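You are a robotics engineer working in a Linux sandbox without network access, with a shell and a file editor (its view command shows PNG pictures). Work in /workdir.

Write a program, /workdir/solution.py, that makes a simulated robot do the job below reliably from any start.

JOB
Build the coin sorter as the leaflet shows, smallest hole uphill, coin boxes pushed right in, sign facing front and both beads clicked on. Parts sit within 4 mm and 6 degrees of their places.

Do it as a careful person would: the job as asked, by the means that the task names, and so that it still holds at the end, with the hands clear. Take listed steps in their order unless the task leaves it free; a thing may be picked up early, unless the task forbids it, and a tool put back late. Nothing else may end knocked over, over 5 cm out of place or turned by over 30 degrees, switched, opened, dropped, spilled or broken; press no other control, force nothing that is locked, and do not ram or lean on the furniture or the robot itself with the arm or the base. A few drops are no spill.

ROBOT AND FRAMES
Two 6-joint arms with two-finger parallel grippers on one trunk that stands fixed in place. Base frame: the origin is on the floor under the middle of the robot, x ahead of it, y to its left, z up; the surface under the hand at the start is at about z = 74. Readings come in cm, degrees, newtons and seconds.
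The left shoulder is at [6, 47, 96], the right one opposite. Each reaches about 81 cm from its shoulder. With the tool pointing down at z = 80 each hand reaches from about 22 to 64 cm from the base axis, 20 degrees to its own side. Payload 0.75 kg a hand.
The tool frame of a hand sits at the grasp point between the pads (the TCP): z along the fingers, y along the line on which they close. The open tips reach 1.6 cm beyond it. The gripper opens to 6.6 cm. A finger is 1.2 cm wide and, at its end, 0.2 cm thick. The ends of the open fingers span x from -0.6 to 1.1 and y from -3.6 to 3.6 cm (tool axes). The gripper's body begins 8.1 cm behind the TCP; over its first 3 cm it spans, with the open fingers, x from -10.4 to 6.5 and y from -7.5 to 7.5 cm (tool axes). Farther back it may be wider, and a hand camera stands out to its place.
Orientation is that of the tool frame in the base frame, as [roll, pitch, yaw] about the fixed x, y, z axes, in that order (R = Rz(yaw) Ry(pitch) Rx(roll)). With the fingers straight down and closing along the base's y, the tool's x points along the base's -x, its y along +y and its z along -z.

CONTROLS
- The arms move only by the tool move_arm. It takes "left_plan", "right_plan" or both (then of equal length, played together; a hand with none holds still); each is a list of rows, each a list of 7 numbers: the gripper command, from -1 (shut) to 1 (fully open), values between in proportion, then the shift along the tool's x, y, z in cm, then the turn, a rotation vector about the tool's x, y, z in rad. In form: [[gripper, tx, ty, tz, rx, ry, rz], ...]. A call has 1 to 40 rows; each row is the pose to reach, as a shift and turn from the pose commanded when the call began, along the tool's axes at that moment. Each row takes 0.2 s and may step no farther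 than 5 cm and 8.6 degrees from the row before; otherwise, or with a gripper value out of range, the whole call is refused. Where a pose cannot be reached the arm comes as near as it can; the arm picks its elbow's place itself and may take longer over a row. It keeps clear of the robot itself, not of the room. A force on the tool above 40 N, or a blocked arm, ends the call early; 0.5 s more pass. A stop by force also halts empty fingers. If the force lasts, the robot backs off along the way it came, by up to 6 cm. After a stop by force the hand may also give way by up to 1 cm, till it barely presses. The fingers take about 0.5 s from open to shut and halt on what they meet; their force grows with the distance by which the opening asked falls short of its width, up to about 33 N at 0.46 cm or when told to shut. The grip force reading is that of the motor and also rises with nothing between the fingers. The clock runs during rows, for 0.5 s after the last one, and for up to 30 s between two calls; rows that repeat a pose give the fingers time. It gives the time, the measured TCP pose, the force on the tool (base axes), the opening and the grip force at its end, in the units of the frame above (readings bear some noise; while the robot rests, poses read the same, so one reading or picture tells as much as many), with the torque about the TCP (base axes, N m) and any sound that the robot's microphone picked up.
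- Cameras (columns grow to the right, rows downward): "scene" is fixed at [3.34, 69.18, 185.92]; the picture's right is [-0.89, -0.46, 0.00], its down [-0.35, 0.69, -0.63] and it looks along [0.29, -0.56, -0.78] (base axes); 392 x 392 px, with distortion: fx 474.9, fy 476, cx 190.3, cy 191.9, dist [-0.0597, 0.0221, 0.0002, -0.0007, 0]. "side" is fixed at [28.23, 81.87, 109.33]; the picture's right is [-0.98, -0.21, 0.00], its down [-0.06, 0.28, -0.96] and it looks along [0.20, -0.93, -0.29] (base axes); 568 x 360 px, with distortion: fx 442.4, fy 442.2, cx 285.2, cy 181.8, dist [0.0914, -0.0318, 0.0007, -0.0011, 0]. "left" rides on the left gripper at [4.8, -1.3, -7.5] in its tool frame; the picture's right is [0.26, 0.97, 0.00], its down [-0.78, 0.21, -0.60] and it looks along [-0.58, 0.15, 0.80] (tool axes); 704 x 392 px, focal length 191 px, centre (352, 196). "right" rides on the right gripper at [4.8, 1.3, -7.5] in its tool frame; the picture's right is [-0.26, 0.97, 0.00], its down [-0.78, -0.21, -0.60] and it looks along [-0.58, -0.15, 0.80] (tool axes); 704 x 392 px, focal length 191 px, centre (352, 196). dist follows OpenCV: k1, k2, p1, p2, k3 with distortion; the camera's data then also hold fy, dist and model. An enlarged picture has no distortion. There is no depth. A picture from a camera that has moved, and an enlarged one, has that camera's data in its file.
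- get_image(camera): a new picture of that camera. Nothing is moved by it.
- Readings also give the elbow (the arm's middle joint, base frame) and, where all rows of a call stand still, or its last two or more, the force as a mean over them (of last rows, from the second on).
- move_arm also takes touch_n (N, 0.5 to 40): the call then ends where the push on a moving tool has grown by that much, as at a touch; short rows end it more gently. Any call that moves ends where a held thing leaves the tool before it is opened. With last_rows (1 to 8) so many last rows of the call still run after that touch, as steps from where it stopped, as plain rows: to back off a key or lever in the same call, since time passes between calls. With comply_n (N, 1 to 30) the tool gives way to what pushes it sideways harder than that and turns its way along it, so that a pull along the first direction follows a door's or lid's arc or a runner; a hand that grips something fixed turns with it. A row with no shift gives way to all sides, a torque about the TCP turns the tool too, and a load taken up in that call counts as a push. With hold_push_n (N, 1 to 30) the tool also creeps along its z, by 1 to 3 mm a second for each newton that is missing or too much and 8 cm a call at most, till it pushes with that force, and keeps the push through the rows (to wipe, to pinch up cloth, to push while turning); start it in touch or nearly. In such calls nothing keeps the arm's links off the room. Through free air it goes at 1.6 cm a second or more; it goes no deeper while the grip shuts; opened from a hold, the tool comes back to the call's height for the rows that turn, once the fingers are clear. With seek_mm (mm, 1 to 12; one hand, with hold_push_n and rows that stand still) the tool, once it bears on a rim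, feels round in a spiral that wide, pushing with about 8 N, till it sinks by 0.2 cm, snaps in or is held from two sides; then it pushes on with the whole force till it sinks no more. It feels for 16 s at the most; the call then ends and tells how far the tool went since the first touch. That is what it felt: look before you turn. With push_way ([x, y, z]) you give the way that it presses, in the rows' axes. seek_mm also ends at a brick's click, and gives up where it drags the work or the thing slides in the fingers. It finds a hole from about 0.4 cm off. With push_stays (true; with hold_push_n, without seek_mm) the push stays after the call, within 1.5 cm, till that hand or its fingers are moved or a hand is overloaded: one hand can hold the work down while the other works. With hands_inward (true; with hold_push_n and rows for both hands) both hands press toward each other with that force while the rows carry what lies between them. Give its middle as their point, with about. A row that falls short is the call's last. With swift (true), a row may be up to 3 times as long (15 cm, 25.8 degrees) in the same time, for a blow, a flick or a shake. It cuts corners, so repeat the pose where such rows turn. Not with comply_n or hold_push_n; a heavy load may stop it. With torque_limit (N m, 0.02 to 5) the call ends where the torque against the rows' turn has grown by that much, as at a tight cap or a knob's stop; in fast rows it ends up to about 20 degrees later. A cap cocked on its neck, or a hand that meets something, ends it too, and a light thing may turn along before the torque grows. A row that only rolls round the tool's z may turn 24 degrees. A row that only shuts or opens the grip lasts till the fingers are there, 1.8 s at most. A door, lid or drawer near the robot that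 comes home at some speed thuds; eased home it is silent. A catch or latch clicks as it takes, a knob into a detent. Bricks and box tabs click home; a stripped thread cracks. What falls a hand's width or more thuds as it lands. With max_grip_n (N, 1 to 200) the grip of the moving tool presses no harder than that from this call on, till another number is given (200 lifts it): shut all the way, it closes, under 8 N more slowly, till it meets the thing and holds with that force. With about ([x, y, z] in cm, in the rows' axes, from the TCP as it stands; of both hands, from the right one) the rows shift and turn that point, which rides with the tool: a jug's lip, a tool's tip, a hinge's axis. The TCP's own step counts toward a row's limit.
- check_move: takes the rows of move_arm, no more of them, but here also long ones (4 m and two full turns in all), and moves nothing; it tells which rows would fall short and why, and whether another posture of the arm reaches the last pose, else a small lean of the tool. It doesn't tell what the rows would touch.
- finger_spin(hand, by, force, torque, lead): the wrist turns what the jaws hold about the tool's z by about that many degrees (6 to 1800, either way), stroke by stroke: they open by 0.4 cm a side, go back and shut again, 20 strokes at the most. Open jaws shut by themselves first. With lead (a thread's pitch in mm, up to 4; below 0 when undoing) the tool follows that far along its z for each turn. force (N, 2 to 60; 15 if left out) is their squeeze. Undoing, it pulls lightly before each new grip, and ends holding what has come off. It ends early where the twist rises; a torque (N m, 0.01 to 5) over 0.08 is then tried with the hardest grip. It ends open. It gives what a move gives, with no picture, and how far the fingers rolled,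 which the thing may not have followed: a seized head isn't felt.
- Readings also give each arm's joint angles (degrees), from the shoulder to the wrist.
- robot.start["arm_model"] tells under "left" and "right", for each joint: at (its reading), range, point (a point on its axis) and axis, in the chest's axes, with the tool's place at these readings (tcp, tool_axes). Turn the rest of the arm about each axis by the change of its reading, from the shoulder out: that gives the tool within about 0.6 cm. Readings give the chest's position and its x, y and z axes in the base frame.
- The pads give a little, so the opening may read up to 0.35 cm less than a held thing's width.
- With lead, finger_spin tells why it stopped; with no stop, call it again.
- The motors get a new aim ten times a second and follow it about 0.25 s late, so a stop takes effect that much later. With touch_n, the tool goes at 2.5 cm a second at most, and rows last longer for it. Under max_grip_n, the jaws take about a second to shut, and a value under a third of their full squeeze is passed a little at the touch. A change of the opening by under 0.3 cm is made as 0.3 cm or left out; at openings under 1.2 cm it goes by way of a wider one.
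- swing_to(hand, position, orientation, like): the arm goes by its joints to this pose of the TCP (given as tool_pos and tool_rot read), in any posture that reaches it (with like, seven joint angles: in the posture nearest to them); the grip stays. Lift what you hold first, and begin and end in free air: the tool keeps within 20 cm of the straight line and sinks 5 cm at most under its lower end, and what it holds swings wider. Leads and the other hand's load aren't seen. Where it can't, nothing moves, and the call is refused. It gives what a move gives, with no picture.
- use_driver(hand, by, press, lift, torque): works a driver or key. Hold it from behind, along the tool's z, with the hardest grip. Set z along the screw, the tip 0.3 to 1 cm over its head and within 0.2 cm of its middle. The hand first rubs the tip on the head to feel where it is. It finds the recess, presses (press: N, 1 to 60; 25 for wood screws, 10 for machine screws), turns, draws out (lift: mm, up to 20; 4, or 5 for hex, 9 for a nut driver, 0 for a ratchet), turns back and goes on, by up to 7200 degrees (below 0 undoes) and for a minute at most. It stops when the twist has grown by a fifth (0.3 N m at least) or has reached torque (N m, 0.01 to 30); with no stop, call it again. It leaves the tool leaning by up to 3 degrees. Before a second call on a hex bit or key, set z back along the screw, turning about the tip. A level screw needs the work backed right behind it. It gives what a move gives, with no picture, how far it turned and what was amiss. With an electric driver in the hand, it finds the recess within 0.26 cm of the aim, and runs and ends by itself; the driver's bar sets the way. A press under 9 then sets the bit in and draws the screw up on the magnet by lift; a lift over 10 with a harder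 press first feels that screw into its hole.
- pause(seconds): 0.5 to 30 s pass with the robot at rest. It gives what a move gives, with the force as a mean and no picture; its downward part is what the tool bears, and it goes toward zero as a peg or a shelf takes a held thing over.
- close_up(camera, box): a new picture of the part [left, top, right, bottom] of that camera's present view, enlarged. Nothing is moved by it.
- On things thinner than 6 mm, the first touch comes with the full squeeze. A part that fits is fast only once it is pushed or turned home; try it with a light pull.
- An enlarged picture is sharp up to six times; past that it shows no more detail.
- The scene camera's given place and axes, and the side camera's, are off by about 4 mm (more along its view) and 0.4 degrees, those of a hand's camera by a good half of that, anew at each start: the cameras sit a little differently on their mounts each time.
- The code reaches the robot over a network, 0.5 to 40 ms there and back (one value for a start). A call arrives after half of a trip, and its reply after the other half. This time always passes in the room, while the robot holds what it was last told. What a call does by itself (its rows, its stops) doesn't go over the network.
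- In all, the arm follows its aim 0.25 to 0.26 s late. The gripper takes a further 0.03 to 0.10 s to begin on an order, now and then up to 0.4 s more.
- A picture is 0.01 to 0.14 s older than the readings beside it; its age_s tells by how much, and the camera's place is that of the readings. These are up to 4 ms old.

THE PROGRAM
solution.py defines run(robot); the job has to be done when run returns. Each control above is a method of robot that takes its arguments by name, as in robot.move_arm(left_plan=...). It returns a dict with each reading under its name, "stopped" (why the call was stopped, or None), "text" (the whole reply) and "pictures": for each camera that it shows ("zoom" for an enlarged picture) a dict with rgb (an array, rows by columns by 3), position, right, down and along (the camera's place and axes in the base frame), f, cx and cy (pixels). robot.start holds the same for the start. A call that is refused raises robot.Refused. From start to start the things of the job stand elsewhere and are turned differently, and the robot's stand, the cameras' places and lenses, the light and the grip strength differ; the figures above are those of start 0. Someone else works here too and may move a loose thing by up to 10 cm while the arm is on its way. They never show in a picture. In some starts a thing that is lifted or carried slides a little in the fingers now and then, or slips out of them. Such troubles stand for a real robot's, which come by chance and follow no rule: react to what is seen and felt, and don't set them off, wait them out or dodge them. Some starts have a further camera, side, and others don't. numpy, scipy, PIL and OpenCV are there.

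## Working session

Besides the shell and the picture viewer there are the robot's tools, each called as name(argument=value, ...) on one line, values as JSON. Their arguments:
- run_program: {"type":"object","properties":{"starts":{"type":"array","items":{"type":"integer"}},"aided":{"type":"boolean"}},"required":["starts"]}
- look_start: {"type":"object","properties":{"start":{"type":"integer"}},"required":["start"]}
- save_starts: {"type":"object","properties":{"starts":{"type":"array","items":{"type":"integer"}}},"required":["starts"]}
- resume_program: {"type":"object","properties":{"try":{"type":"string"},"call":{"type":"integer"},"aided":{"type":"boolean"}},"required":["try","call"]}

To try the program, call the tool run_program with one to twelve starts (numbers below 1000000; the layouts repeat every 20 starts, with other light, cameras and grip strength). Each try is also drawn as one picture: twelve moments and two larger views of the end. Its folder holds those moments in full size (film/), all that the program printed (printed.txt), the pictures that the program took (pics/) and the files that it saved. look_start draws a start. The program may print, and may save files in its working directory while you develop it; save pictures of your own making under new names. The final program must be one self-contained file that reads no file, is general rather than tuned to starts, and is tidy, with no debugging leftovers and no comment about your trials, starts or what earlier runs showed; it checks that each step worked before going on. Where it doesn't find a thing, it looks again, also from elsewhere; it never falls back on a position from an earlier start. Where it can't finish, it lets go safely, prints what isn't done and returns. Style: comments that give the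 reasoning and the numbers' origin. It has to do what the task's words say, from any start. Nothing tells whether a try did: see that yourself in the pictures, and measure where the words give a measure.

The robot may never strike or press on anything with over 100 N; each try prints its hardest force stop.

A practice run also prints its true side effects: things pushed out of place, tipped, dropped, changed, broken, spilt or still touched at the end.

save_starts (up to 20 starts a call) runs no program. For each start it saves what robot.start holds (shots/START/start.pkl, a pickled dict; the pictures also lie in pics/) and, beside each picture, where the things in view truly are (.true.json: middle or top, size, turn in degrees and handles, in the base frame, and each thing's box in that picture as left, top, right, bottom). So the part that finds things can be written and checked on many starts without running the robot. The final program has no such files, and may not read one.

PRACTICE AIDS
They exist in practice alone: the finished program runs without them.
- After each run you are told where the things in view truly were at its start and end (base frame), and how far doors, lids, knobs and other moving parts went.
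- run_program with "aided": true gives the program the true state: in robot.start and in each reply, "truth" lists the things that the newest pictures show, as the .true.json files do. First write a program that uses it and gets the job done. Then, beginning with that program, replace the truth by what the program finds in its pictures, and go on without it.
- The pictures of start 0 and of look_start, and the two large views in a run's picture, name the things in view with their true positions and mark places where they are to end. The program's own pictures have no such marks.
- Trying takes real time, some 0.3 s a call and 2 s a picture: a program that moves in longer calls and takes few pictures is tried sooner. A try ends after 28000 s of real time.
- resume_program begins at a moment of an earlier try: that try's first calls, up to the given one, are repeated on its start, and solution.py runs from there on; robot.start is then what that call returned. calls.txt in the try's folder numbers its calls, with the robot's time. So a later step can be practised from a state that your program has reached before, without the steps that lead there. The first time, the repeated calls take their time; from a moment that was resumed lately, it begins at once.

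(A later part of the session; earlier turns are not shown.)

```bash
cd /workdir && cat src/45_arm.py src/60_steps.py src/90_run.py
```

```text
class Trouble(Exception):
    """A step did not go as meant; it may be tried again."""


DOWN = turn("y", 180)                 # fingers straight down, closing along y
PINCH = np.array([0.35, 0, 0.9])      # the middle of the patch on which the tapered fingers bear, in tool axes
OPENING = 6.6
STRETCH = 59.4                        # farthest wrist from the shoulder that is planned; the arm ends at 60.6

# From slow sweeps of each joint: how far it trails its command by friction, and its stiffness in N cm per rad.
FRICTION = np.array([0.14, 0.85, 0.38, 0.16, 0.18, 0.15]) * DEG
STIFFNESS = np.array([5.0, 2.1, 5.5, 2.5, 2.5, 0.5]) * 100 / DEG
# How far the joints may truly lie from their readings; together this makes the 2 to 6 degrees that are stated.
JOINT_DOUBT = np.array([0.7, 0.8, 0.8, 2.0, 2.5, 2.0]) * DEG


def grip_pose(point, lean, yaw=0.0):
    """The tool pose that pinches a point. At yaw 0 it closes along y and points down and, by lean, along +x."""
    return shift(*point) @ turn("z", yaw) @ turn("y", -lean) @ DOWN @ shift(*-PINCH)


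def axes_pose(position, *axes):
    return pose(position, Rotation.from_matrix(np.array(axes).T).as_matrix())


class Arm:
    """One arm. It keeps apart the pose that is commanded, the one that is read, and the true one (self.hand)."""

    def __init__(self, robot, name):
        self.robot, self.name, self.other = robot, name, None
        self.held = self.plan = None   # the part in the fingers, and where it is going
        self.side = 1 if name == "left" else -1
        start = robot.start
        self.chain = Chain(start["arm_model"][name], axes_pose(start["chest position"], *start["chest axes"]))
        self.hand = Frame(name + " hand", shape=hand_shape(-1.3 * self.side))
        self.fingers = [Frame("finger", self.hand, shape=finger_shape(side)) for side in (-1, 1)]
        self.pads = Frame("pads", self.hand, shift(*PINCH))   # what is held hangs on this frame
        self.links = [Frame("link", shape=plain_block((-3.5, 3.5), (-3.5, 3.5), (-3, 33))) for _ in range(2)]
        self.sightings, self.weights, self.clicks = [], None, 0
        self.read(start)
        picture = start["pictures"][name]
        camera = axes_pose(picture["position"], picture["right"], picture["down"], picture["along"])
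        self.camera = Frame("camera", self.hand, inv(self.reading) @ camera)
        self.wide = View(picture["rgb"], picture["f"], picture["cx"], picture["cy"], self.camera)
        self.grip, self.trail, self.heading = 1.0, np.zeros(6), np.zeros(6)
        self.forget_aim()

    # ---- where the hand truly is

    def read(self, reply):
        turned = Rotation.from_euler("xyz", reply[self.name + "_tool_rot"], degrees=True)
        self.reading = pose(reply[self.name + "_tool_pos"], turned.as_matrix())
        # The joint readings are rounded to 0.1 degree, a millimetre at the hand; the tool's pose is finer.
        coarse = np.array(reply[self.name + "_joint angles"])[self.chain.live] * DEG
        fine = self.chain.solve(self.reading, coarse)
        self.q = coarse if fine is None else fine
        self.opening = reply[self.name + "_grip_width"]
        self.hand.put(nudged(self.reading, self.error(self.q)))
        for finger, side in zip(self.fingers, (-1, 1)):
            finger.local = shift(y=side * self.opening / 2)
        joints = self.chain.forward(self.q)[2][[1, 2, 4]]
        for link, a, b in zip(self.links, joints, joints[1:]):
            link.put(pose(a, Rotation.align_vectors([b - a], [[0, 0, 1]])[0].as_matrix()))

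    def kinship(self, q, J):
        """How the hand's error at posture q goes together with that at each sighting (a Gaussian process)."""
        postures, jacobians = (np.array([s[k] for s in self.sightings]) for k in (0, 1))
        alike = np.exp(-np.sum((postures - q) ** 2, 1) / (2 * 0.6 ** 2))[:, None, None]
        joints = J * JOINT_DOUBT ** 2 @ jacobians.transpose(0, 2, 1)
        return np.hstack((0.75 + 0.25 * alike) * joints + alike * np.diag(slack(0.3, 0.4) ** 2))

    def error(self, q):
        """The twist from the read to the true pose at posture q, as the sightings so far suggest."""
        return self.kinship(q, self.chain.forward(q)[1]) @ self.weights if self.sightings else np.zeros(6)

    def sighted(self):
        """Takes the hand's pose, just fitted to a picture, as true. The newest sighting is met exactly."""
        self.sightings = [s for s in self.sightings if norm(s[0] - self.q) > 8 * DEG][-30:]
        self.sightings.append((self.q, self.chain.forward(self.q)[1], difference(self.hand.world(), self.reading)))
        noise = np.r_[np.tile(slack(0.15, 0.25), len(self.sightings) - 1), slack(0.005, 0.01)]
        K = np.vstack([self.kinship(q, J) for q, J, _ in self.sightings]) + np.diag(noise ** 2)
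        self.weights = np.linalg.solve(K, np.concatenate([s[2] for s in self.sightings]))

    def strangeness(self):
        """From 0 at a posture that was sighted to 1 at one that is 30 degrees or more from all of them."""
        return min([norm(s[0] - self.q) / (30 * DEG) for s in self.sightings] + [1])

    def true_pose(self, q):
        return nudged(self.chain.forward(q)[0], self.error(q))

    def joints_for(self, T, near=None):
        """The joint readings at which the hand is truly at T, or None."""
        q = self.chain.posture(T) if near is None else near
        for _ in range(2):
            q = None if q is None else self.chain.solve(nudged(T, -self.error(q)), q)
        return q

    # ---- moving

    def friction_and_sag(self, q):
        """The shoulder's friction and sag grow with the hand's distance from it (measured at 30 and 52 cm)."""
        beyond = norm((self.chain.forward(q)[0][:3, 3] - self.chain.shoulder)[:2]) - 30
        shoulder = np.array([0, DEG, 0, 0, 0, 0])
        return FRICTION + 0.014 * beyond * shoulder, -(0.5 + 0.02 * beyond) * shoulder

    def forget_aim(self):
        """At the start and after a stop, the commanded pose is only known to be one that holds the arm here."""
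        self.aim_q = self.q + self.friction_and_sag(self.q)[1]
        self.aim, self.trail = self.chain.forward(self.aim_q)[0], np.zeros(6)

    def send(self, poses, **options):
        """Plays commanded poses as rows, with further rows between them where a step would be too long."""
        steps, last = [], self.aim
        for T in poses:
            gap = difference(T, last)
            count = int(max(norm(gap[:3]) / 4.5, norm(gap[3:]) / (7.5 * DEG))) + 1
            steps += [nudged(last, gap * k / count) for k in range(1, count + 1)]
            last = T
        for first in range(0, len(steps), 20):   # 20 rows turn by 150 degrees at most, so their vectors stay unique
            rows = [[self.grip, *to_twist(inv(self.aim) @ T).tolist()] for T in steps[first:first + 20]]
            try:
                reply = self.robot.move_arm(**{self.name + "_plan": rows}, **options)
            except self.robot.Refused as refusal:
                raise Trouble(f"a move was refused: {refusal}") from refusal
            self.aim = steps[first:first + 20][-1]
            self.read(reply)
            self.other.read(reply)
            self.clicks += "snap" in reply["text"] or "click" in reply["text"]
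            if reply["stopped"]:
                self.forget_aim()
                raise Trouble(f"the {self.name} arm was stopped: {reply['stopped']}")

    def follow(self, path, learn=0.0):
        """Goes through joint readings, each joint being led by its friction in the way that it is to move.

        learn: how much of the miss at the end is put down to the command; only for moves through free air.
        """
        poses, reached = [], self.q
        for n, q in enumerate(path):
            friction, sag = self.friction_and_sag(q)
            moves = np.abs(q - reached) > 0.04 * DEG
            self.heading = np.where(moves, np.sign(q - reached), 0.6 * np.sign(self.heading))
            lead = sag + self.trail + friction * self.heading
            if n == 0:   # the friction is taken up before anything is to move
                poses.append(self.chain.forward(reached + lead)[0])
            reached = np.where(moves, q, reached)
            self.aim_q = q + lead
            poses.append(self.chain.forward(self.aim_q)[0])
        self.send(poses + poses[-1:])
        miss = path[-1] - self.q
        self.trail = self.trail + learn * np.where((np.abs(self.heading) == 1) | (np.abs(miss) > 0.1 * DEG), miss, 0)

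    def press(self, T, force):
        """Bears on something at the true pose T with a force (N, base axes).

        The joints are springs of unlike stiffness, so a command that is merely too deep would also push sideways.
        Each joint is instead wound up by just its share of the force.
        """
        q = self.line(T, 5)[-1]
        friction, sag = self.friction_and_sag(q)
        wound = self.chain.forward(q)[1][:3].T @ force / STIFFNESS
        aim = q + sag + self.trail + wound + np.clip(3 * wound, -friction, friction)
        poses = [self.chain.forward(self.aim_q + share * (aim - self.aim_q))[0] for share in (0.33, 0.67, 1, 1)]
        self.aim_q = aim
        self.send(poses)

    def line(self, T, step, start=None):
        """Joint readings along the straight line from the hand's true pose to T."""
        start, q, path = self.hand.world() if start is None else start, self.q, []
        gap = difference(T, start)
        count = int(max(norm(gap[:3]), norm(gap[3:]) * 25) / step) + 1
        for k in range(1, count + 1):
            q = self.joints_for(nudged(start, gap * k / count), q)
            if q is None:
                raise Trouble(f"the {self.name} arm cannot reach")
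            path.append(q)
        return path

    def move(self, T, step=1.0, **how):
        self.follow(self.line(T, step), **how)

    def miss(self, T, point):
        """How far a point (tool axes) lies from where the hand's pose T would put it, along the base axes."""
        return apply(self.hand.world(), point) - apply(T, point)

    def settle(self, T, point, within, axes=np.eye(3), tries=8):
        """Brings a point (tool axes) to where the pose T puts it, within so much along each of the axes' columns.

        A move lands with a scatter of about half a millimetre, so it is repeated until one lands well.
        """
        for _ in range(tries):
            if (np.all(np.abs(self.miss(T, point) @ axes) < within)
                    and norm(difference(T, self.hand.world())[3:]) < 0.6 * DEG):
                return
            self.move(T, learn=0.45)

    def set_opening(self, width, **options):
        self.grip = float(np.clip(2 * width / OPENING - 1, -1, 1))
        self.send([self.aim] * 2, **options)

    def shut(self, squeeze):
        self.set_opening(0, max_grip_n=squeeze)
        for _ in range(4):   # under a limit the fingers shut slowly
            before = self.opening
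            self.send([self.aim])
            if abs(self.opening - before) < 0.03:
                break

    # ---- looking

    def picture(self, points=None, margin=0.0):
        """A picture from the hand's camera: the whole, or enlarged round some points with a margin in cm."""
        size = np.array([self.wide.width, self.wide.height])
        if points is not None:
            seen = apply(inv(self.camera.world()), points)
            pixels, rim = self.wide.project(seen), margin * self.wide.f / np.maximum(seen[:, 2:], 3)
            low, high = np.clip((pixels - rim).min(0), 0, size), np.clip((pixels + rim).max(0), 0, size)
            share = max(np.max((high - low) / size), 1 / 6)   # there is no more detail past six times
        if points is None or share > 0.8:
            picture = self.robot.get_image(camera=self.name)["pictures"][self.name]
        else:
            corner = np.clip((low + high - share * size) / 2, 0, size - share * size)
            box = np.r_[corner, corner + share * size].astype(int).tolist()
            picture = self.robot.close_up(camera=self.name, box=box)["pictures"]["zoom"]
        return View(picture["rgb"], picture["f"], picture["cx"], picture["cy"], self.camera)

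    def find_camera(self):
        """The camera sits some millimetres off its stated place; the outline of the fingers tells how.

        At a single opening, a finger's inner edge can pass for its outline, so three are fitted together.
        """
        sights = []
        for width in (1.6, 4.0, OPENING):
            self.set_opening(width)
            fingers = [Frame("finger", self.hand, finger.local, finger.shape) for finger in self.fingers]
            sights.append((self.picture(), fingers, fingers))
        stated = self.camera.local.copy()
        fit = Fit(sights, {self.camera: slack(0.25, 0.25)}).search([self.camera], keep=6)
        dbg("camera", tw(difference(self.camera.local, stated)), fit.agreement())
        if fit.agreement()[0] < 0.7:
            self.camera.local = stated
        return fit.agreement()[0] >= 0.7
# --------------------------------------------------------------------------------------
# Choosing the arm, the grip and, where neither arm reaches both ends, a place to pass a part on.
# --------------------------------------------------------------------------------------

RELAY = 8.0   # what it costs to set a part down on its way, on the scale of end_cost()
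BACK = 6.0    # the hand looks from this far back along its fingers before it takes hold, and after it has let go


@dataclass
class Plan:
    arm: Arm
    grip: np.ndarray      # the tool's pose in the part's frame
    source: Spot          # both are turned to the side of the part that is taken for its front
    target: Spot
    cost: float


class Planner(Scene):
    def end_cost(self, arm, part, obstacles, spot, grip):
        """What speaks against holding a part so at one end of its way; infinite if it cannot be done."""
        hold = spot.world() @ grip
        poses = hold, hold @ shift(z=-BACK), shift(*spot.outward(spot.engage + 0.5)) @ hold, spot.stop() @ hold
        if max(arm.chain.stretch(T) for T in poses) > STRETCH + 1.5:
            return np.inf
        fingers = finger_skin(arm, min(part.how.width + part.how.gap, OPENING))
        between = [*poses, hold @ shift(z=-BACK / 2), shift(*spot.outward(spot.engage / 2)) @ hold]
        finger_room = min(obstacles.clearance(apply(T, fingers)) for T in between)
        body_room = min(obstacles.clearance(apply(T, arm.hand.shape.skin)) for T in between)
        if finger_room < 0.1 or body_room < 0.6:
            return np.inf
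        first = arm.joints_for(hold)
        postures = [first] + [arm.joints_for(T, first) for T in poses[1:] if first is not None]
        if not all(arm.chain.easy(q) for q in postures):
            return np.inf
        stretch = max(arm.chain.stretch(arm.chain.forward(q)[0]) for q in postures)
        if stretch > STRETCH:
            return np.inf
        bend = min(q[4] for q in postures) / DEG
        # The weights make any one of these, at its limit, count about as much as a relay.
        return (0.15 * max(0, stretch - 53) ** 2 + 8 * max(0, stretch - 58.6) + 8 * max(0, 0.6 - finger_room)
                + 2 * max(0, 2.2 - body_room) ** 2 + 0.1 * max(0, 30 - bend))

    def plan(self, arm, part, source, target):
        """The best way for one arm to bring a part from one spot to another, or None."""
        how, obstacles, best = part.how, self.obstacles(arm, but=part, other_arm=False), None
        body = Obstacles([Frame("body", shape=arm.hand.shape)])

        def best_side(spot, grip):
            return min(((self.end_cost(arm, part, obstacles, spot.turned(t), grip), spot.turned(t)) for t in how.turns),
                       key=lambda option: option[0])

        for (i, point), (j, lean) in itertools.product(enumerate(how.points), enumerate(how.leans)):
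            grip, liking = grip_pose(point, lean, how.yaw), 1.0 * i + 0.3 * j
            if best and liking >= best.cost or body.clearance(apply(inv(grip), part.shape.skin)) < 0.5:
                continue
            take = best_side(source, grip)
            if take[0] < np.inf:
                put = best_side(target, grip)
                if liking + take[0] + put[0] < (best.cost if best else np.inf):
                    best = Plan(arm, grip, take[1], put[1], liking + take[0] + put[0])
        return best

    def rests(self, part):
        """Free spots where a part may be left, for the other arm or for another grip."""
        alike = [other for other in self.parts if other.how.kind == part.how.kind and other is not part]
        spots = [other.home for other in alike if part.how.kind in ("rib", "box")]
        if part.how.kind == "box":
            spots += [other.packed for other in alike + [part]]
        if part.how.kind == "bead":
            spots.append(Spot(self.board, shift(0, SEAT_Y + 1.2, rib_top(2) - NOTCH + SEAT_Z + 1.8)))   # on the block
        return [spot for spot in spots if norm((spot.world() - part.world())[:3, 3]) > 1
                and Obstacles(alike).clearance(apply(spot.world(), part.shape.skin)) > 0.3]

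    def next_leg(self, part):
        """The plan that brings a part home, or else to a rest from which an arm can."""
        here = replace(part.spot, local=part.local)
        options = [(plan.cost, plan) for plan in (self.plan(arm, part, here, part.home) for arm in self.arms) if plan]
        if not options or min(cost for cost, _ in options) > RELAY:
            for rest in self.rests(part):
                firsts = [plan for plan in (self.plan(arm, part, here, rest) for arm in self.arms) if plan]
                seconds = [plan for plan in (self.plan(arm, part, rest, part.home) for arm in self.arms if firsts) if plan]
                options += [(first.cost + second.cost + RELAY, first) for first in firsts for second in seconds]
        if not options:
            raise Trouble(f"no arm can bring the {part.name} to its place")
        return min(options, key=lambda option: option[0])[1]

    def rehearse(self, place):
        """What the whole build would cost with the board at a place; infinite if it cannot be done there."""
        board, before = self.board.local, [(part, part.spot, part.local) for part in self.parts]
        self.board.local, cost = place, 0
        try:
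            for tray in (self.left_tray, self.right_tray):
                if Obstacles([tray]).clearance(apply(place @ shift(z=-1), self.board.shape.skin)) < 0.8:
                    return np.inf
            for part in self.parts:
                while not same_place(part.spot, part.home):
                    plan = self.next_leg(part)
                    cost += plan.cost
                    part.lay(plan.target)
            return cost
        except Trouble:
            return np.inf
        finally:
            self.board.local = board
            for part, spot, local in before:
                part.parent, part.spot, part.local = spot.support, spot, local

    def best_board_place(self):
        """Where the board should lie, or None if it is well where it is.

        Only at about 48 cm ahead do the arms reach its back and still have room to push the boxes in at its front.
        """
        x, y, z = self.board.local[:3, 3]
        places = [None] * int(abs(x - 48) < 2) + [shift(ahead, y + left, z) for ahead, left in (
            (48, 0), (47, 0), (48.5, -2.5), (49.2, -1.8), (48, 1.5), (46, 0), (49.2, 0))]
        costs = []
        for place in places:
            costs.append(self.rehearse(self.board.local if place is None else place) + 10 * (place is not None))
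            dbg("rehearsed", None if place is None else place[:2, 3], costs[-1])
            if costs[-1] < 105:   # with every part within easy reach, the build costs 70 to 90
                break
        return places[int(np.argmin(costs))]


def same_place(a, b):
    return a.support is b.support and norm((a.local - b.local)[:3, 3]) < 0.1
def run(robot):
    worker = Worker(robot)
    try:
        worker.survey()
        worker.lay_board()
        worker.assemble()
    except Trouble as trouble:
        print(f"Giving up: {trouble}.")
    worker.finish()
```

```bash
cd /workdir && cat src/30_vision.py
```

```text
# --------------------------------------------------------------------------------------
# Seeing: a tree of frames carries shapes and cameras; the free ones are moved until the
# shapes' edges lie on the edges in the pictures.
# --------------------------------------------------------------------------------------


# Brightness and two colour differences of log RGB, scaled so that both kinds of step count alike.
OPPONENT = np.array([[1 / 3, 1 / 3, 1 / 3], [1, -1, 0], [0.577, 0.577, -1.155]], np.float32)
HUES = {"red": 5, "yellow": 42, "green": 100, "blue": 216}   # of the paints, in degrees, measured in pictures
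RANDOM = np.random.default_rng(0)


class Frame:
    """A pose relative to a parent frame, perhaps with a shape."""

    def __init__(self, name, parent=None, local=None, shape=None):
        self.name, self.parent, self.shape = name, parent, shape
        self.local = np.eye(4) if local is None else local.copy()

    def world(self):
        return self.local if self.parent is None else self.parent.world() @ self.local

    def chain(self):
        return [self] + (self.parent.chain() if self.parent else [])

    def put(self, world_pose):
        self.local = world_pose.copy() if self.parent is None else inv(self.parent.world()) @ world_pose

    def attach(self, parent):
        here = self.world()
        self.parent = parent
        self.put(here)


def slack(cm, degrees):
    """Standard deviations of a pose along and about its own axes; each argument is one number or three."""
    return np.r_[np.broadcast_to(cm, 3), np.broadcast_to(degrees, 3) * DEG] + 1e-5


class View:
    """One picture, with the frame of the camera that took it (x right, y down, z ahead)."""

    NEAR = 0.8   # nothing nearer to the lens than this is drawn

    def __init__(self, rgb, f, cx, cy, camera):
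        self.rgb, self.f, self.camera = rgb, f, camera
        self.centre = np.array([cx, cy]) - 0.5   # pixel centres lie at half numbers
        self.height, self.width = rgb.shape[:2]
        self.colour = cv2.GaussianBlur(rgb.astype(np.float32), (0, 0), 0.6)
        self.maps = {}

    def project(self, points):
        return self.centre + self.f * points[..., :2] / np.maximum(points[..., 2:], 1e-3)

    def pixel_of(self, world_points):
        return self.project(apply(inv(self.camera.world()), world_points))

    def rays(self, pixels):
        return np.concatenate([(pixels - self.centre) / self.f, np.ones(pixels.shape[:-1] + (1,))], -1)

    def inside(self, pixels, margin=0):
        return np.all((pixels >= margin) & (pixels <= [self.width - 1 - margin, self.height - 1 - margin]), -1)

    def sample(self, image, pixels):
        flat = pixels.reshape(len(pixels), -1, 2).astype(np.float32)
        values = cv2.remap(image, flat[..., 0], flat[..., 1], cv2.INTER_LINEAR, borderMode=cv2.BORDER_REPLICATE)
        return values.reshape(pixels.shape[:-1] + image.shape[2:])

    def clipped(self, loop):
        if loop[:, 2].min() >= self.NEAR:
            return loop
        out = []
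        for a, b in zip(loop, np.roll(loop, -1, axis=0)):
            if a[2] >= self.NEAR:
                out.append(a)
            if (a[2] >= self.NEAR) != (b[2] >= self.NEAR):
                out.append(a + (b - a) * (self.NEAR - a[2]) / (b[2] - a[2]))
        return np.array(out).reshape(-1, 3)

    def render(self, frames):
        """Notes for each pixel the nearest face (0: none), and for each face its plane, material and owner."""
        self.face_at = np.zeros((self.height, self.width), np.int32)
        nearness = np.zeros((self.height, self.width), np.float32)
        planes, self.face_material, self.face_owner = [np.zeros(3)], ["none"], [None]
        u = ((np.arange(self.width) - self.centre[0]) / self.f).astype(np.float32)
        v = ((np.arange(self.height) - self.centre[1]) / self.f).astype(np.float32)
        to_camera = inv(self.camera.world())
        for frame in frames:
            shape, T = frame.shape, to_camera @ frame.world()
            points, normals = apply(T, shape.points), shape.normals @ T[:3, :3].T
            pixels, in_front = self.project(points), points[:, 2].min() >= self.NEAR
            if points[:, 2].max() < self.NEAR or in_front and (
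                    np.any(pixels.max(0) < 0) or np.any(pixels.min(0) > [self.width, self.height])):
                continue
            offsets = np.sum(normals * apply(T, shape.anchors), 1)
            for k in np.flatnonzero(offsets < -1e-3):
                loops, material = shape.faces[k]
                loops = [pixels[loop] if in_front else self.project(self.clipped(points[loop])) for loop in loops]
                if len(loops[0]) < 3:
                    continue
                x0, y0 = np.maximum(loops[0].min(0), 0).astype(int)
                x1, y1 = np.minimum(loops[0].max(0) + 2, [self.width, self.height]).astype(int)
                if x1 <= x0 or y1 <= y0:
                    continue
                mask = np.zeros((y1 - y0, x1 - x0), np.uint8)
                cv2.fillPoly(mask, [np.rint((p - [x0, y0]) * 16).astype(np.int32) for p in loops if len(p)], 1, 8, 4)
                a, b, c = plane = normals[k] / offsets[k]
                near = np.float32(a) * u[x0:x1] + (np.float32(b) * v[y0:y1, None] + np.float32(c))
                np.minimum(near, 1 / max(points[shape.faces[k][0][0], 2].min(), self.NEAR), out=near)
                wins = (mask > 0) & (near > nearness[y0:y1, x0:x1])
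                nearness[y0:y1, x0:x1][wins] = near[wins]
                self.face_at[y0:y1, x0:x1][wins] = len(planes)
                planes.append(plane)
                self.face_material.append(material)
                self.face_owner.append(frame)
        self.face_plane, self.face_material = np.array(planes), np.array(self.face_material)

    def faces_at(self, pixels):
        x, y = np.rint(pixels).astype(int).T
        return self.face_at[np.clip(y, 0, self.height - 1), np.clip(x, 0, self.width - 1)]

    def paint_of(self, frame):
        """The name of the colour that the picture has where render() drew a frame's painted faces, or None."""
        painted = np.array([owner is frame for owner in self.face_owner]) & (self.face_material == "paint")
        pixels = self.rgb[painted[self.face_at]]
        if len(pixels) < 30:
            return None
        hue, saturation, _ = colorsys.rgb_to_hsv(*np.median(pixels, 0))
        nearest = max(HUES, key=lambda name: np.cos((360 * hue - HUES[name]) * DEG))
        return nearest if saturation > 0.45 else None

    def edge_points(self, frame, spacing=4.0):
        """Points on the visible edges of a frame's shape, after render()."""
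        shape, T = frame.shape, inv(self.camera.world()) @ frame.world()
        facing = np.sum((shape.normals @ T[:3, :3].T) * apply(T, shape.anchors), 1) < 0
        front = facing[shape.edge_faces].sum(1)
        edges = np.flatnonzero((front == 1) | (front == 2) & shape.edge_sharp)
        ends = apply(T, shape.points)[shape.edge_ends[edges]]
        keep = ends[:, :, 2].min(1) > self.NEAR
        edges, ends = edges[keep], ends[keep]
        span = np.diff(self.project(ends), axis=1)[:, 0]
        length = norm(span, axis=1)
        counts = np.minimum(length / spacing + edges * 0.618 % 1, 150).astype(int)   # short edges take turns
        which = np.repeat(np.arange(len(edges)), counts)
        along = (np.arange(len(which)) - np.repeat(np.cumsum(counts) - counts, counts) + 0.5) / counts[which]
        depth = ends[which, :, 2]
        along = along * depth[:, 0] / (along * depth[:, 0] + (1 - along) * depth[:, 1])
        points = ends[which, 0] + along[:, None] * (ends[which, 1] - ends[which, 0])
        pixels = self.project(points)
        tangent = span[which] / length[which, None]
        normal = tangent @ np.array([[0.0, 1.0], [-1.0, 0.0]])
        keep = self.inside(pixels, 3) & (points[:, 2] > 3.5)   # nearer to the lens, a hair's breadth is many pixels
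        # A point is dropped where a face on either side of it lies in front of it.
        rays, sides = self.rays(pixels), []
        depth = points[:, 2] - np.where(shape.edge_sharp[edges[which]], 0.12, 0.6)
        for step in (-1.6 * normal, 1.6 * normal, -2.5 * tangent, 2.5 * tangent):
            sides.append(self.faces_at(pixels + step))
            keep &= np.sum(self.face_plane[sides[-1]] * rays, 1) * depth < 1
        unit = self.face_plane / np.maximum(norm(self.face_plane, axis=1, keepdims=True), 1e-9)
        materials = self.face_material[np.stack(sides[:2], 1)]
        alike = materials[:, 0] == materials[:, 1]
        keep &= ~alike | (np.sum(unit[sides[0]] * unit[sides[1]], 1) < 0.9)
        keep &= np.any(materials != "dark", 1) & np.any(materials != "none", 1)
        return Edges(frame, apply(inv(T), points[keep]), normal[keep], materials[keep],
                     np.where(alike, 0.4, 1.0)[keep], edges[which][keep], along[keep])

    def edge_candidates(self, edges, reach):
        """Looks across each edge point for steps of colour. Gives the places (px) and strengths of the best four."""
        pixels = self.pixel_of(apply(edges.frame.world(), edges.points))
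        steps = np.arange(-reach - 3, reach + 4.0)
        tangent = edges.normal @ np.array([[0.0, -1.0], [1.0, 0.0]])
        spots = (pixels[:, None, None] + steps[:, None, None] * edges.normal[:, None, None]
                 + np.array([-1.5, 0, 1.5])[:, None] * tangent[:, None, None])
        plain = self.sample(self.colour, spots).mean(2)
        profile = np.log(plain + 25)
        strength = norm((plain[:, 2:] - plain[:, :-2]) @ OPPONENT.T, axis=2)
        before, here, after = strength[:, 1:-3], strength[:, 2:-2], strength[:, 3:-1]
        peak = (here > before) & (here >= after)
        offsets = steps[3:-3] + np.clip(0.5 * (before - after) / np.minimum(before - 2 * here + after, -1e-6), -.5, .5)
        # Steps of under 0.04 in the logarithm are grain; from 0.25 on a step counts in full.
        contrast = norm((profile[:, 4:-2] - profile[:, 2:-4]) @ OPPONENT.T, axis=2)
        quality = peak * np.clip((contrast - 0.04) / 0.2, 0, 1) ** 0.7
        best = np.argsort(-quality, 1)[:, :4]
        across = np.sum(pixels * edges.normal, 1)[:, None]
        return across + np.take_along_axis(offsets, best, 1), np.take_along_axis(quality, best, 1)

    def edge_maps(self, spread):
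        """For eight directions, how clear an edge lies within spread px of each pixel; nearer ones count more."""
        if not self.maps:
            logs = np.log(self.colour + 25)
            logs = cv2.transform(logs, OPPONENT)
            gx, gy = (cv2.Sobel(logs, cv2.CV_32F, *d, scale=0.25) for d in ((1, 0), (0, 1)))
            xx, xy, yy = (cv2.GaussianBlur((a * b).sum(2), (3, 3), 0.6) for a, b in ((gx, gx), (gx, gy), (gy, gy)))
            angle = 0.5 * np.arctan2(2 * xy, xx - yy)
            clear = np.clip((np.sqrt(np.sqrt((xx - yy) ** 2 + 4 * xy ** 2)) - 0.05) / 0.2, 0, 1)
            self.maps[0] = np.array([clear * np.maximum(np.cos(2 * (angle - np.float32(k * np.pi / 8))), 0) ** 4
                                     for k in range(8)])
        if spread not in self.maps:
            disc = cv2.getStructuringElement(cv2.MORPH_ELLIPSE, (2 * (spread // 2) + 1,) * 2)
            near = np.array([cv2.GaussianBlur(cv2.dilate(m, disc), (0, 0), spread / 2.5) for m in self.maps[0]])
            # In clutter every direction answers; that proves nothing.
            self.maps[spread] = near - 0.7 * near.mean(0)
        return self.maps[spread]


class Edges:
    """Edge points of one frame in one view: place in the frame, direction across, material on both sides."""

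    def __init__(self, frame, points, normal, materials, weight, index, along):
        self.frame, self.points, self.normal, self.materials, self.weight = frame, points, normal, materials, weight
        self.index, self.along = index, along


def pose_jacobian(frame, world_points):
    """How world points move when the frame is shifted along and turned about its own axes."""
    T = frame.world()
    R = T[:3, :3]
    J = np.empty((len(world_points), 3, 6))
    J[:, :, :3] = R
    for k in range(3):
        J[:, :, 3 + k] = np.cross(R[:, k], world_points - T[:3, 3])
    return J


class Fit:
    """Fits free frames to pictures.

    sights: (view, frames that are drawn in it, those of them whose edges count).
    free: {frame: slack}; each is held by that much to its present pose, or to the one given in centres.
    """

    def __init__(self, sights, free, centres=None):
        self.sights, self.free = sights, list(free)
        self.prior = [(centres or {}).get(frame, frame.local).copy() for frame in self.free]
        self.stiffness = 1 / np.concatenate([free[frame] for frame in self.free]) ** 2
        self.groups, self.covariance, self.support = [], None, {}

    def draw(self):
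        self.groups = []
        for view, drawn, counted in self.sights:
            view.render(drawn)
            for frame in counted:
                edges = view.edge_points(frame)
                if len(edges.points):
                    self.groups.append((view, edges))

    def departure(self):
        return np.concatenate([to_twist(inv(T) @ frame.local) for T, frame in zip(self.prior, self.free)])

    def surprise(self):
        """The sum of squares of how far the free frames have moved, in units of their slack."""
        return self.stiffness @ self.departure() ** 2

    def linearised(self, view, edges):
        """Where the edge points lie across their edges (px), and how that changes with the free frames."""
        points = apply(edges.frame.world(), edges.points)
        C = view.camera.world()
        seen = apply(inv(C), points)
        across = np.sum(view.project(seen) * edges.normal, 1)
        slope = np.c_[edges.normal, -np.sum(edges.normal * seen[:, :2], 1) / seen[:, 2]] * view.f / seen[:, 2:]
        slope = slope @ C[:3, :3].T
        J = np.zeros((len(points), 6 * len(self.free)))
        moves_thing, moves_camera = edges.frame.chain(), view.camera.chain()
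        for k, frame in enumerate(self.free):
            sign = (frame in moves_thing) - (frame in moves_camera)
            if sign:
                J[:, 6 * k:6 * k + 6] = sign * np.einsum("ni,nij->nj", slope, pose_jacobian(frame, points))
        return across, J

    def settle(self, reach, widths):
        """Finds edges within reach px, then pulls the frames to them, heeding ever nearer ones only."""
        found = [view.edge_candidates(edges, reach) for view, edges in self.groups]
        for width in widths:
            H, g = np.diag(self.stiffness), -self.stiffness * self.departure()
            self.support = {}
            for (view, edges), (places, quality) in zip(self.groups, found):
                across, J = self.linearised(view, edges)
                gaps = places - across[:, None]
                belief = quality * np.exp(-0.5 * (gaps / width) ** 2)
                share = belief / (belief.sum(1, keepdims=True) + 0.15)
                # Neighbouring points err together, so about four of them count as one measurement.
                weight = edges.weight / (4 * max(width, 0.7) ** 2)
                H += J.T @ (J * (weight * share.sum(1))[:, None])
                g += J.T @ (weight * np.sum(share * gaps, 1))
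                hits = np.max(quality * np.exp(-0.5 * (gaps / 1.2) ** 2), 1)
                self.support[view, edges.frame] = np.array([edges.weight @ hits, edges.weight.sum()])
            self.covariance = inv(H)
            step = self.covariance @ g
            for k, frame in enumerate(self.free):
                frame.local = frame.local @ from_twist(step[6 * k:6 * k + 6])

    def refine(self, reach=6):
        self.draw()
        self.settle(reach, np.geomspace(reach / 2, 1.5, 6))
        self.draw()
        self.settle(3, (1.3, 1.0, 0.8, 0.7, 0.7))
        return self

    def guesses(self, frames, count=2500, keep=3):
        """Samples poses of some free frames within their slack and narrows in on the best few."""
        self.draw()
        columns = np.concatenate([6 * self.free.index(f) + np.arange(6) for f in frames])
        sigma = self.stiffness[columns] ** -0.5
        total = sum(len(edges.points) for _, edges in self.groups)
        if not total:
            return []
        probes = []
        for view, edges in self.groups:
            pick = RANDOM.random(len(edges.points)) < 350 / total
            if pick.any():
                bins = np.rint(np.arctan2(edges.normal[pick, 1], edges.normal[pick, 0]) * 8 / np.pi).astype(int) % 8
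                probes.append((view, edges.frame, edges.points[pick], bins, edges.weight[pick]))

        def poses(frame, moved):
            local = moved.get(frame, frame.local[None])
            return local if frame.parent is None else poses(frame.parent, moved) @ local

        def locals_at(twists):
            moved = {}
            for k, frame in enumerate(frames):
                step = np.tile(np.eye(4), (len(twists), 1, 1))
                step[:, :3, :3] = Rotation.from_rotvec(twists[:, 6 * k + 3:6 * k + 6]).as_matrix()
                step[:, :3, 3] = twists[:, 6 * k:6 * k + 3]
                moved[frame] = frame.local @ step
            return moved

        def pixels_at(twists):
            moved = locals_at(twists)
            for view, frame, points, bins, weight in probes:
                T = (inv(poses(view.camera, moved)) @ poses(frame, moved)).astype(np.float32)
                seen = points.astype(np.float32) @ T[:, :3, :3].transpose(0, 2, 1) + T[:, None, :3, 3]
                yield view, np.broadcast_to(view.project(seen), (len(twists), len(points), 2)), bins, weight

        def scores(twists, spread):
            value = 0
            for view, pixels, bins, weight in pixels_at(twists):
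                x, y = np.clip(pixels + 0.5, 0, [view.width - 1, view.height - 1]).astype(int).transpose(2, 0, 1)
                value = value + (view.edge_maps(spread)[bins, y, x] * view.inside(pixels, 1)) @ weight
            return value / min(total, 350) - 0.002 * np.sum((twists / sigma) ** 2, 1)

        # How far the picture moves with each coordinate: steps are then scaled to move it by a given amount.
        unit = np.concatenate([p for _, p, _, _ in pixels_at(np.r_[[0 * sigma], np.diag(sigma * 0.01)])], 1)
        motion = (unit[1:] - unit[0]).reshape(len(sigma), -1) * 100
        metric = motion @ motion.T / unit.shape[1]

        def best_distinct(twists, value, apart, number):
            chosen = []
            for k in np.argsort(-value)[:600]:
                gaps = (twists[chosen] - twists[k]) / sigma
                if np.all(np.sum(gaps @ metric * gaps, 1) > apart ** 2):
                    chosen.append(k)
                    if len(chosen) == number:
                        break
            return twists[chosen]

        # The farther the picture may be off, the more blurred are the edges that the first samples are scored on.
        off = np.sqrt(np.trace(metric))
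        rounds = (21, 11, 5) if off > 35 else (11, 5, 3) if off > 12 else (5, 3)
        twists = RANDOM.standard_normal((count, len(sigma))) * sigma * 1.2
        twists[0] = 0
        value = scores(twists, rounds[0])
        for spread in (rounds[0], *rounds, rounds[-1]):
            leaders = best_distinct(twists, value, spread, 12)
            root = np.linalg.cholesky(inv(np.eye(len(sigma)) * 2 + metric / (0.45 * spread) ** 2))
            twists = np.repeat(leaders, 60, 0)
            twists += RANDOM.standard_normal(twists.shape) @ root.T * sigma * (np.arange(len(twists)) % 60 > 0)[:, None]
            value = scores(twists, spread)
        leaders = best_distinct(twists, value, 4, keep)
        moved = locals_at(leaders)
        return [{frame: moved[frame][k] for frame in frames} for k in range(len(leaders))]

    def search(self, frames, plausible=lambda: True, **how):
        """Refines from where things are and from the best guesses, and keeps what the pictures bear out best."""
        start, best = [frame.local.copy() for frame in self.free], None
        for guess in [{}] + self.guesses(frames, **how):
            for frame, local in zip(self.free, start):
                frame.local = guess.get(frame, local).copy()
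            share, total = self.refine().agreement()
            merit = plausible(), (share - 0.25) * total - self.surprise()
            if best is None or merit > best[0]:
                best = merit, [frame.local.copy() for frame in self.free], self.support, self.covariance
        _, found, self.support, self.covariance = best
        for frame, local in zip(self.free, found):
            frame.local = local
        self.draw()
        return self

    def undo(self):
        for frame, local in zip(self.free, self.prior):
            frame.local = local.copy()

    def agreement(self, frames=None, view=None):
        """The share (0..1) of the expected edges that the pictures show, and how many points were expected."""
        hits, total = sum((counts for (v, f), counts in self.support.items()
                           if (frames is None or f in frames) and view in (None, v)), np.zeros(2))
        return hits / max(total, 1), total
```

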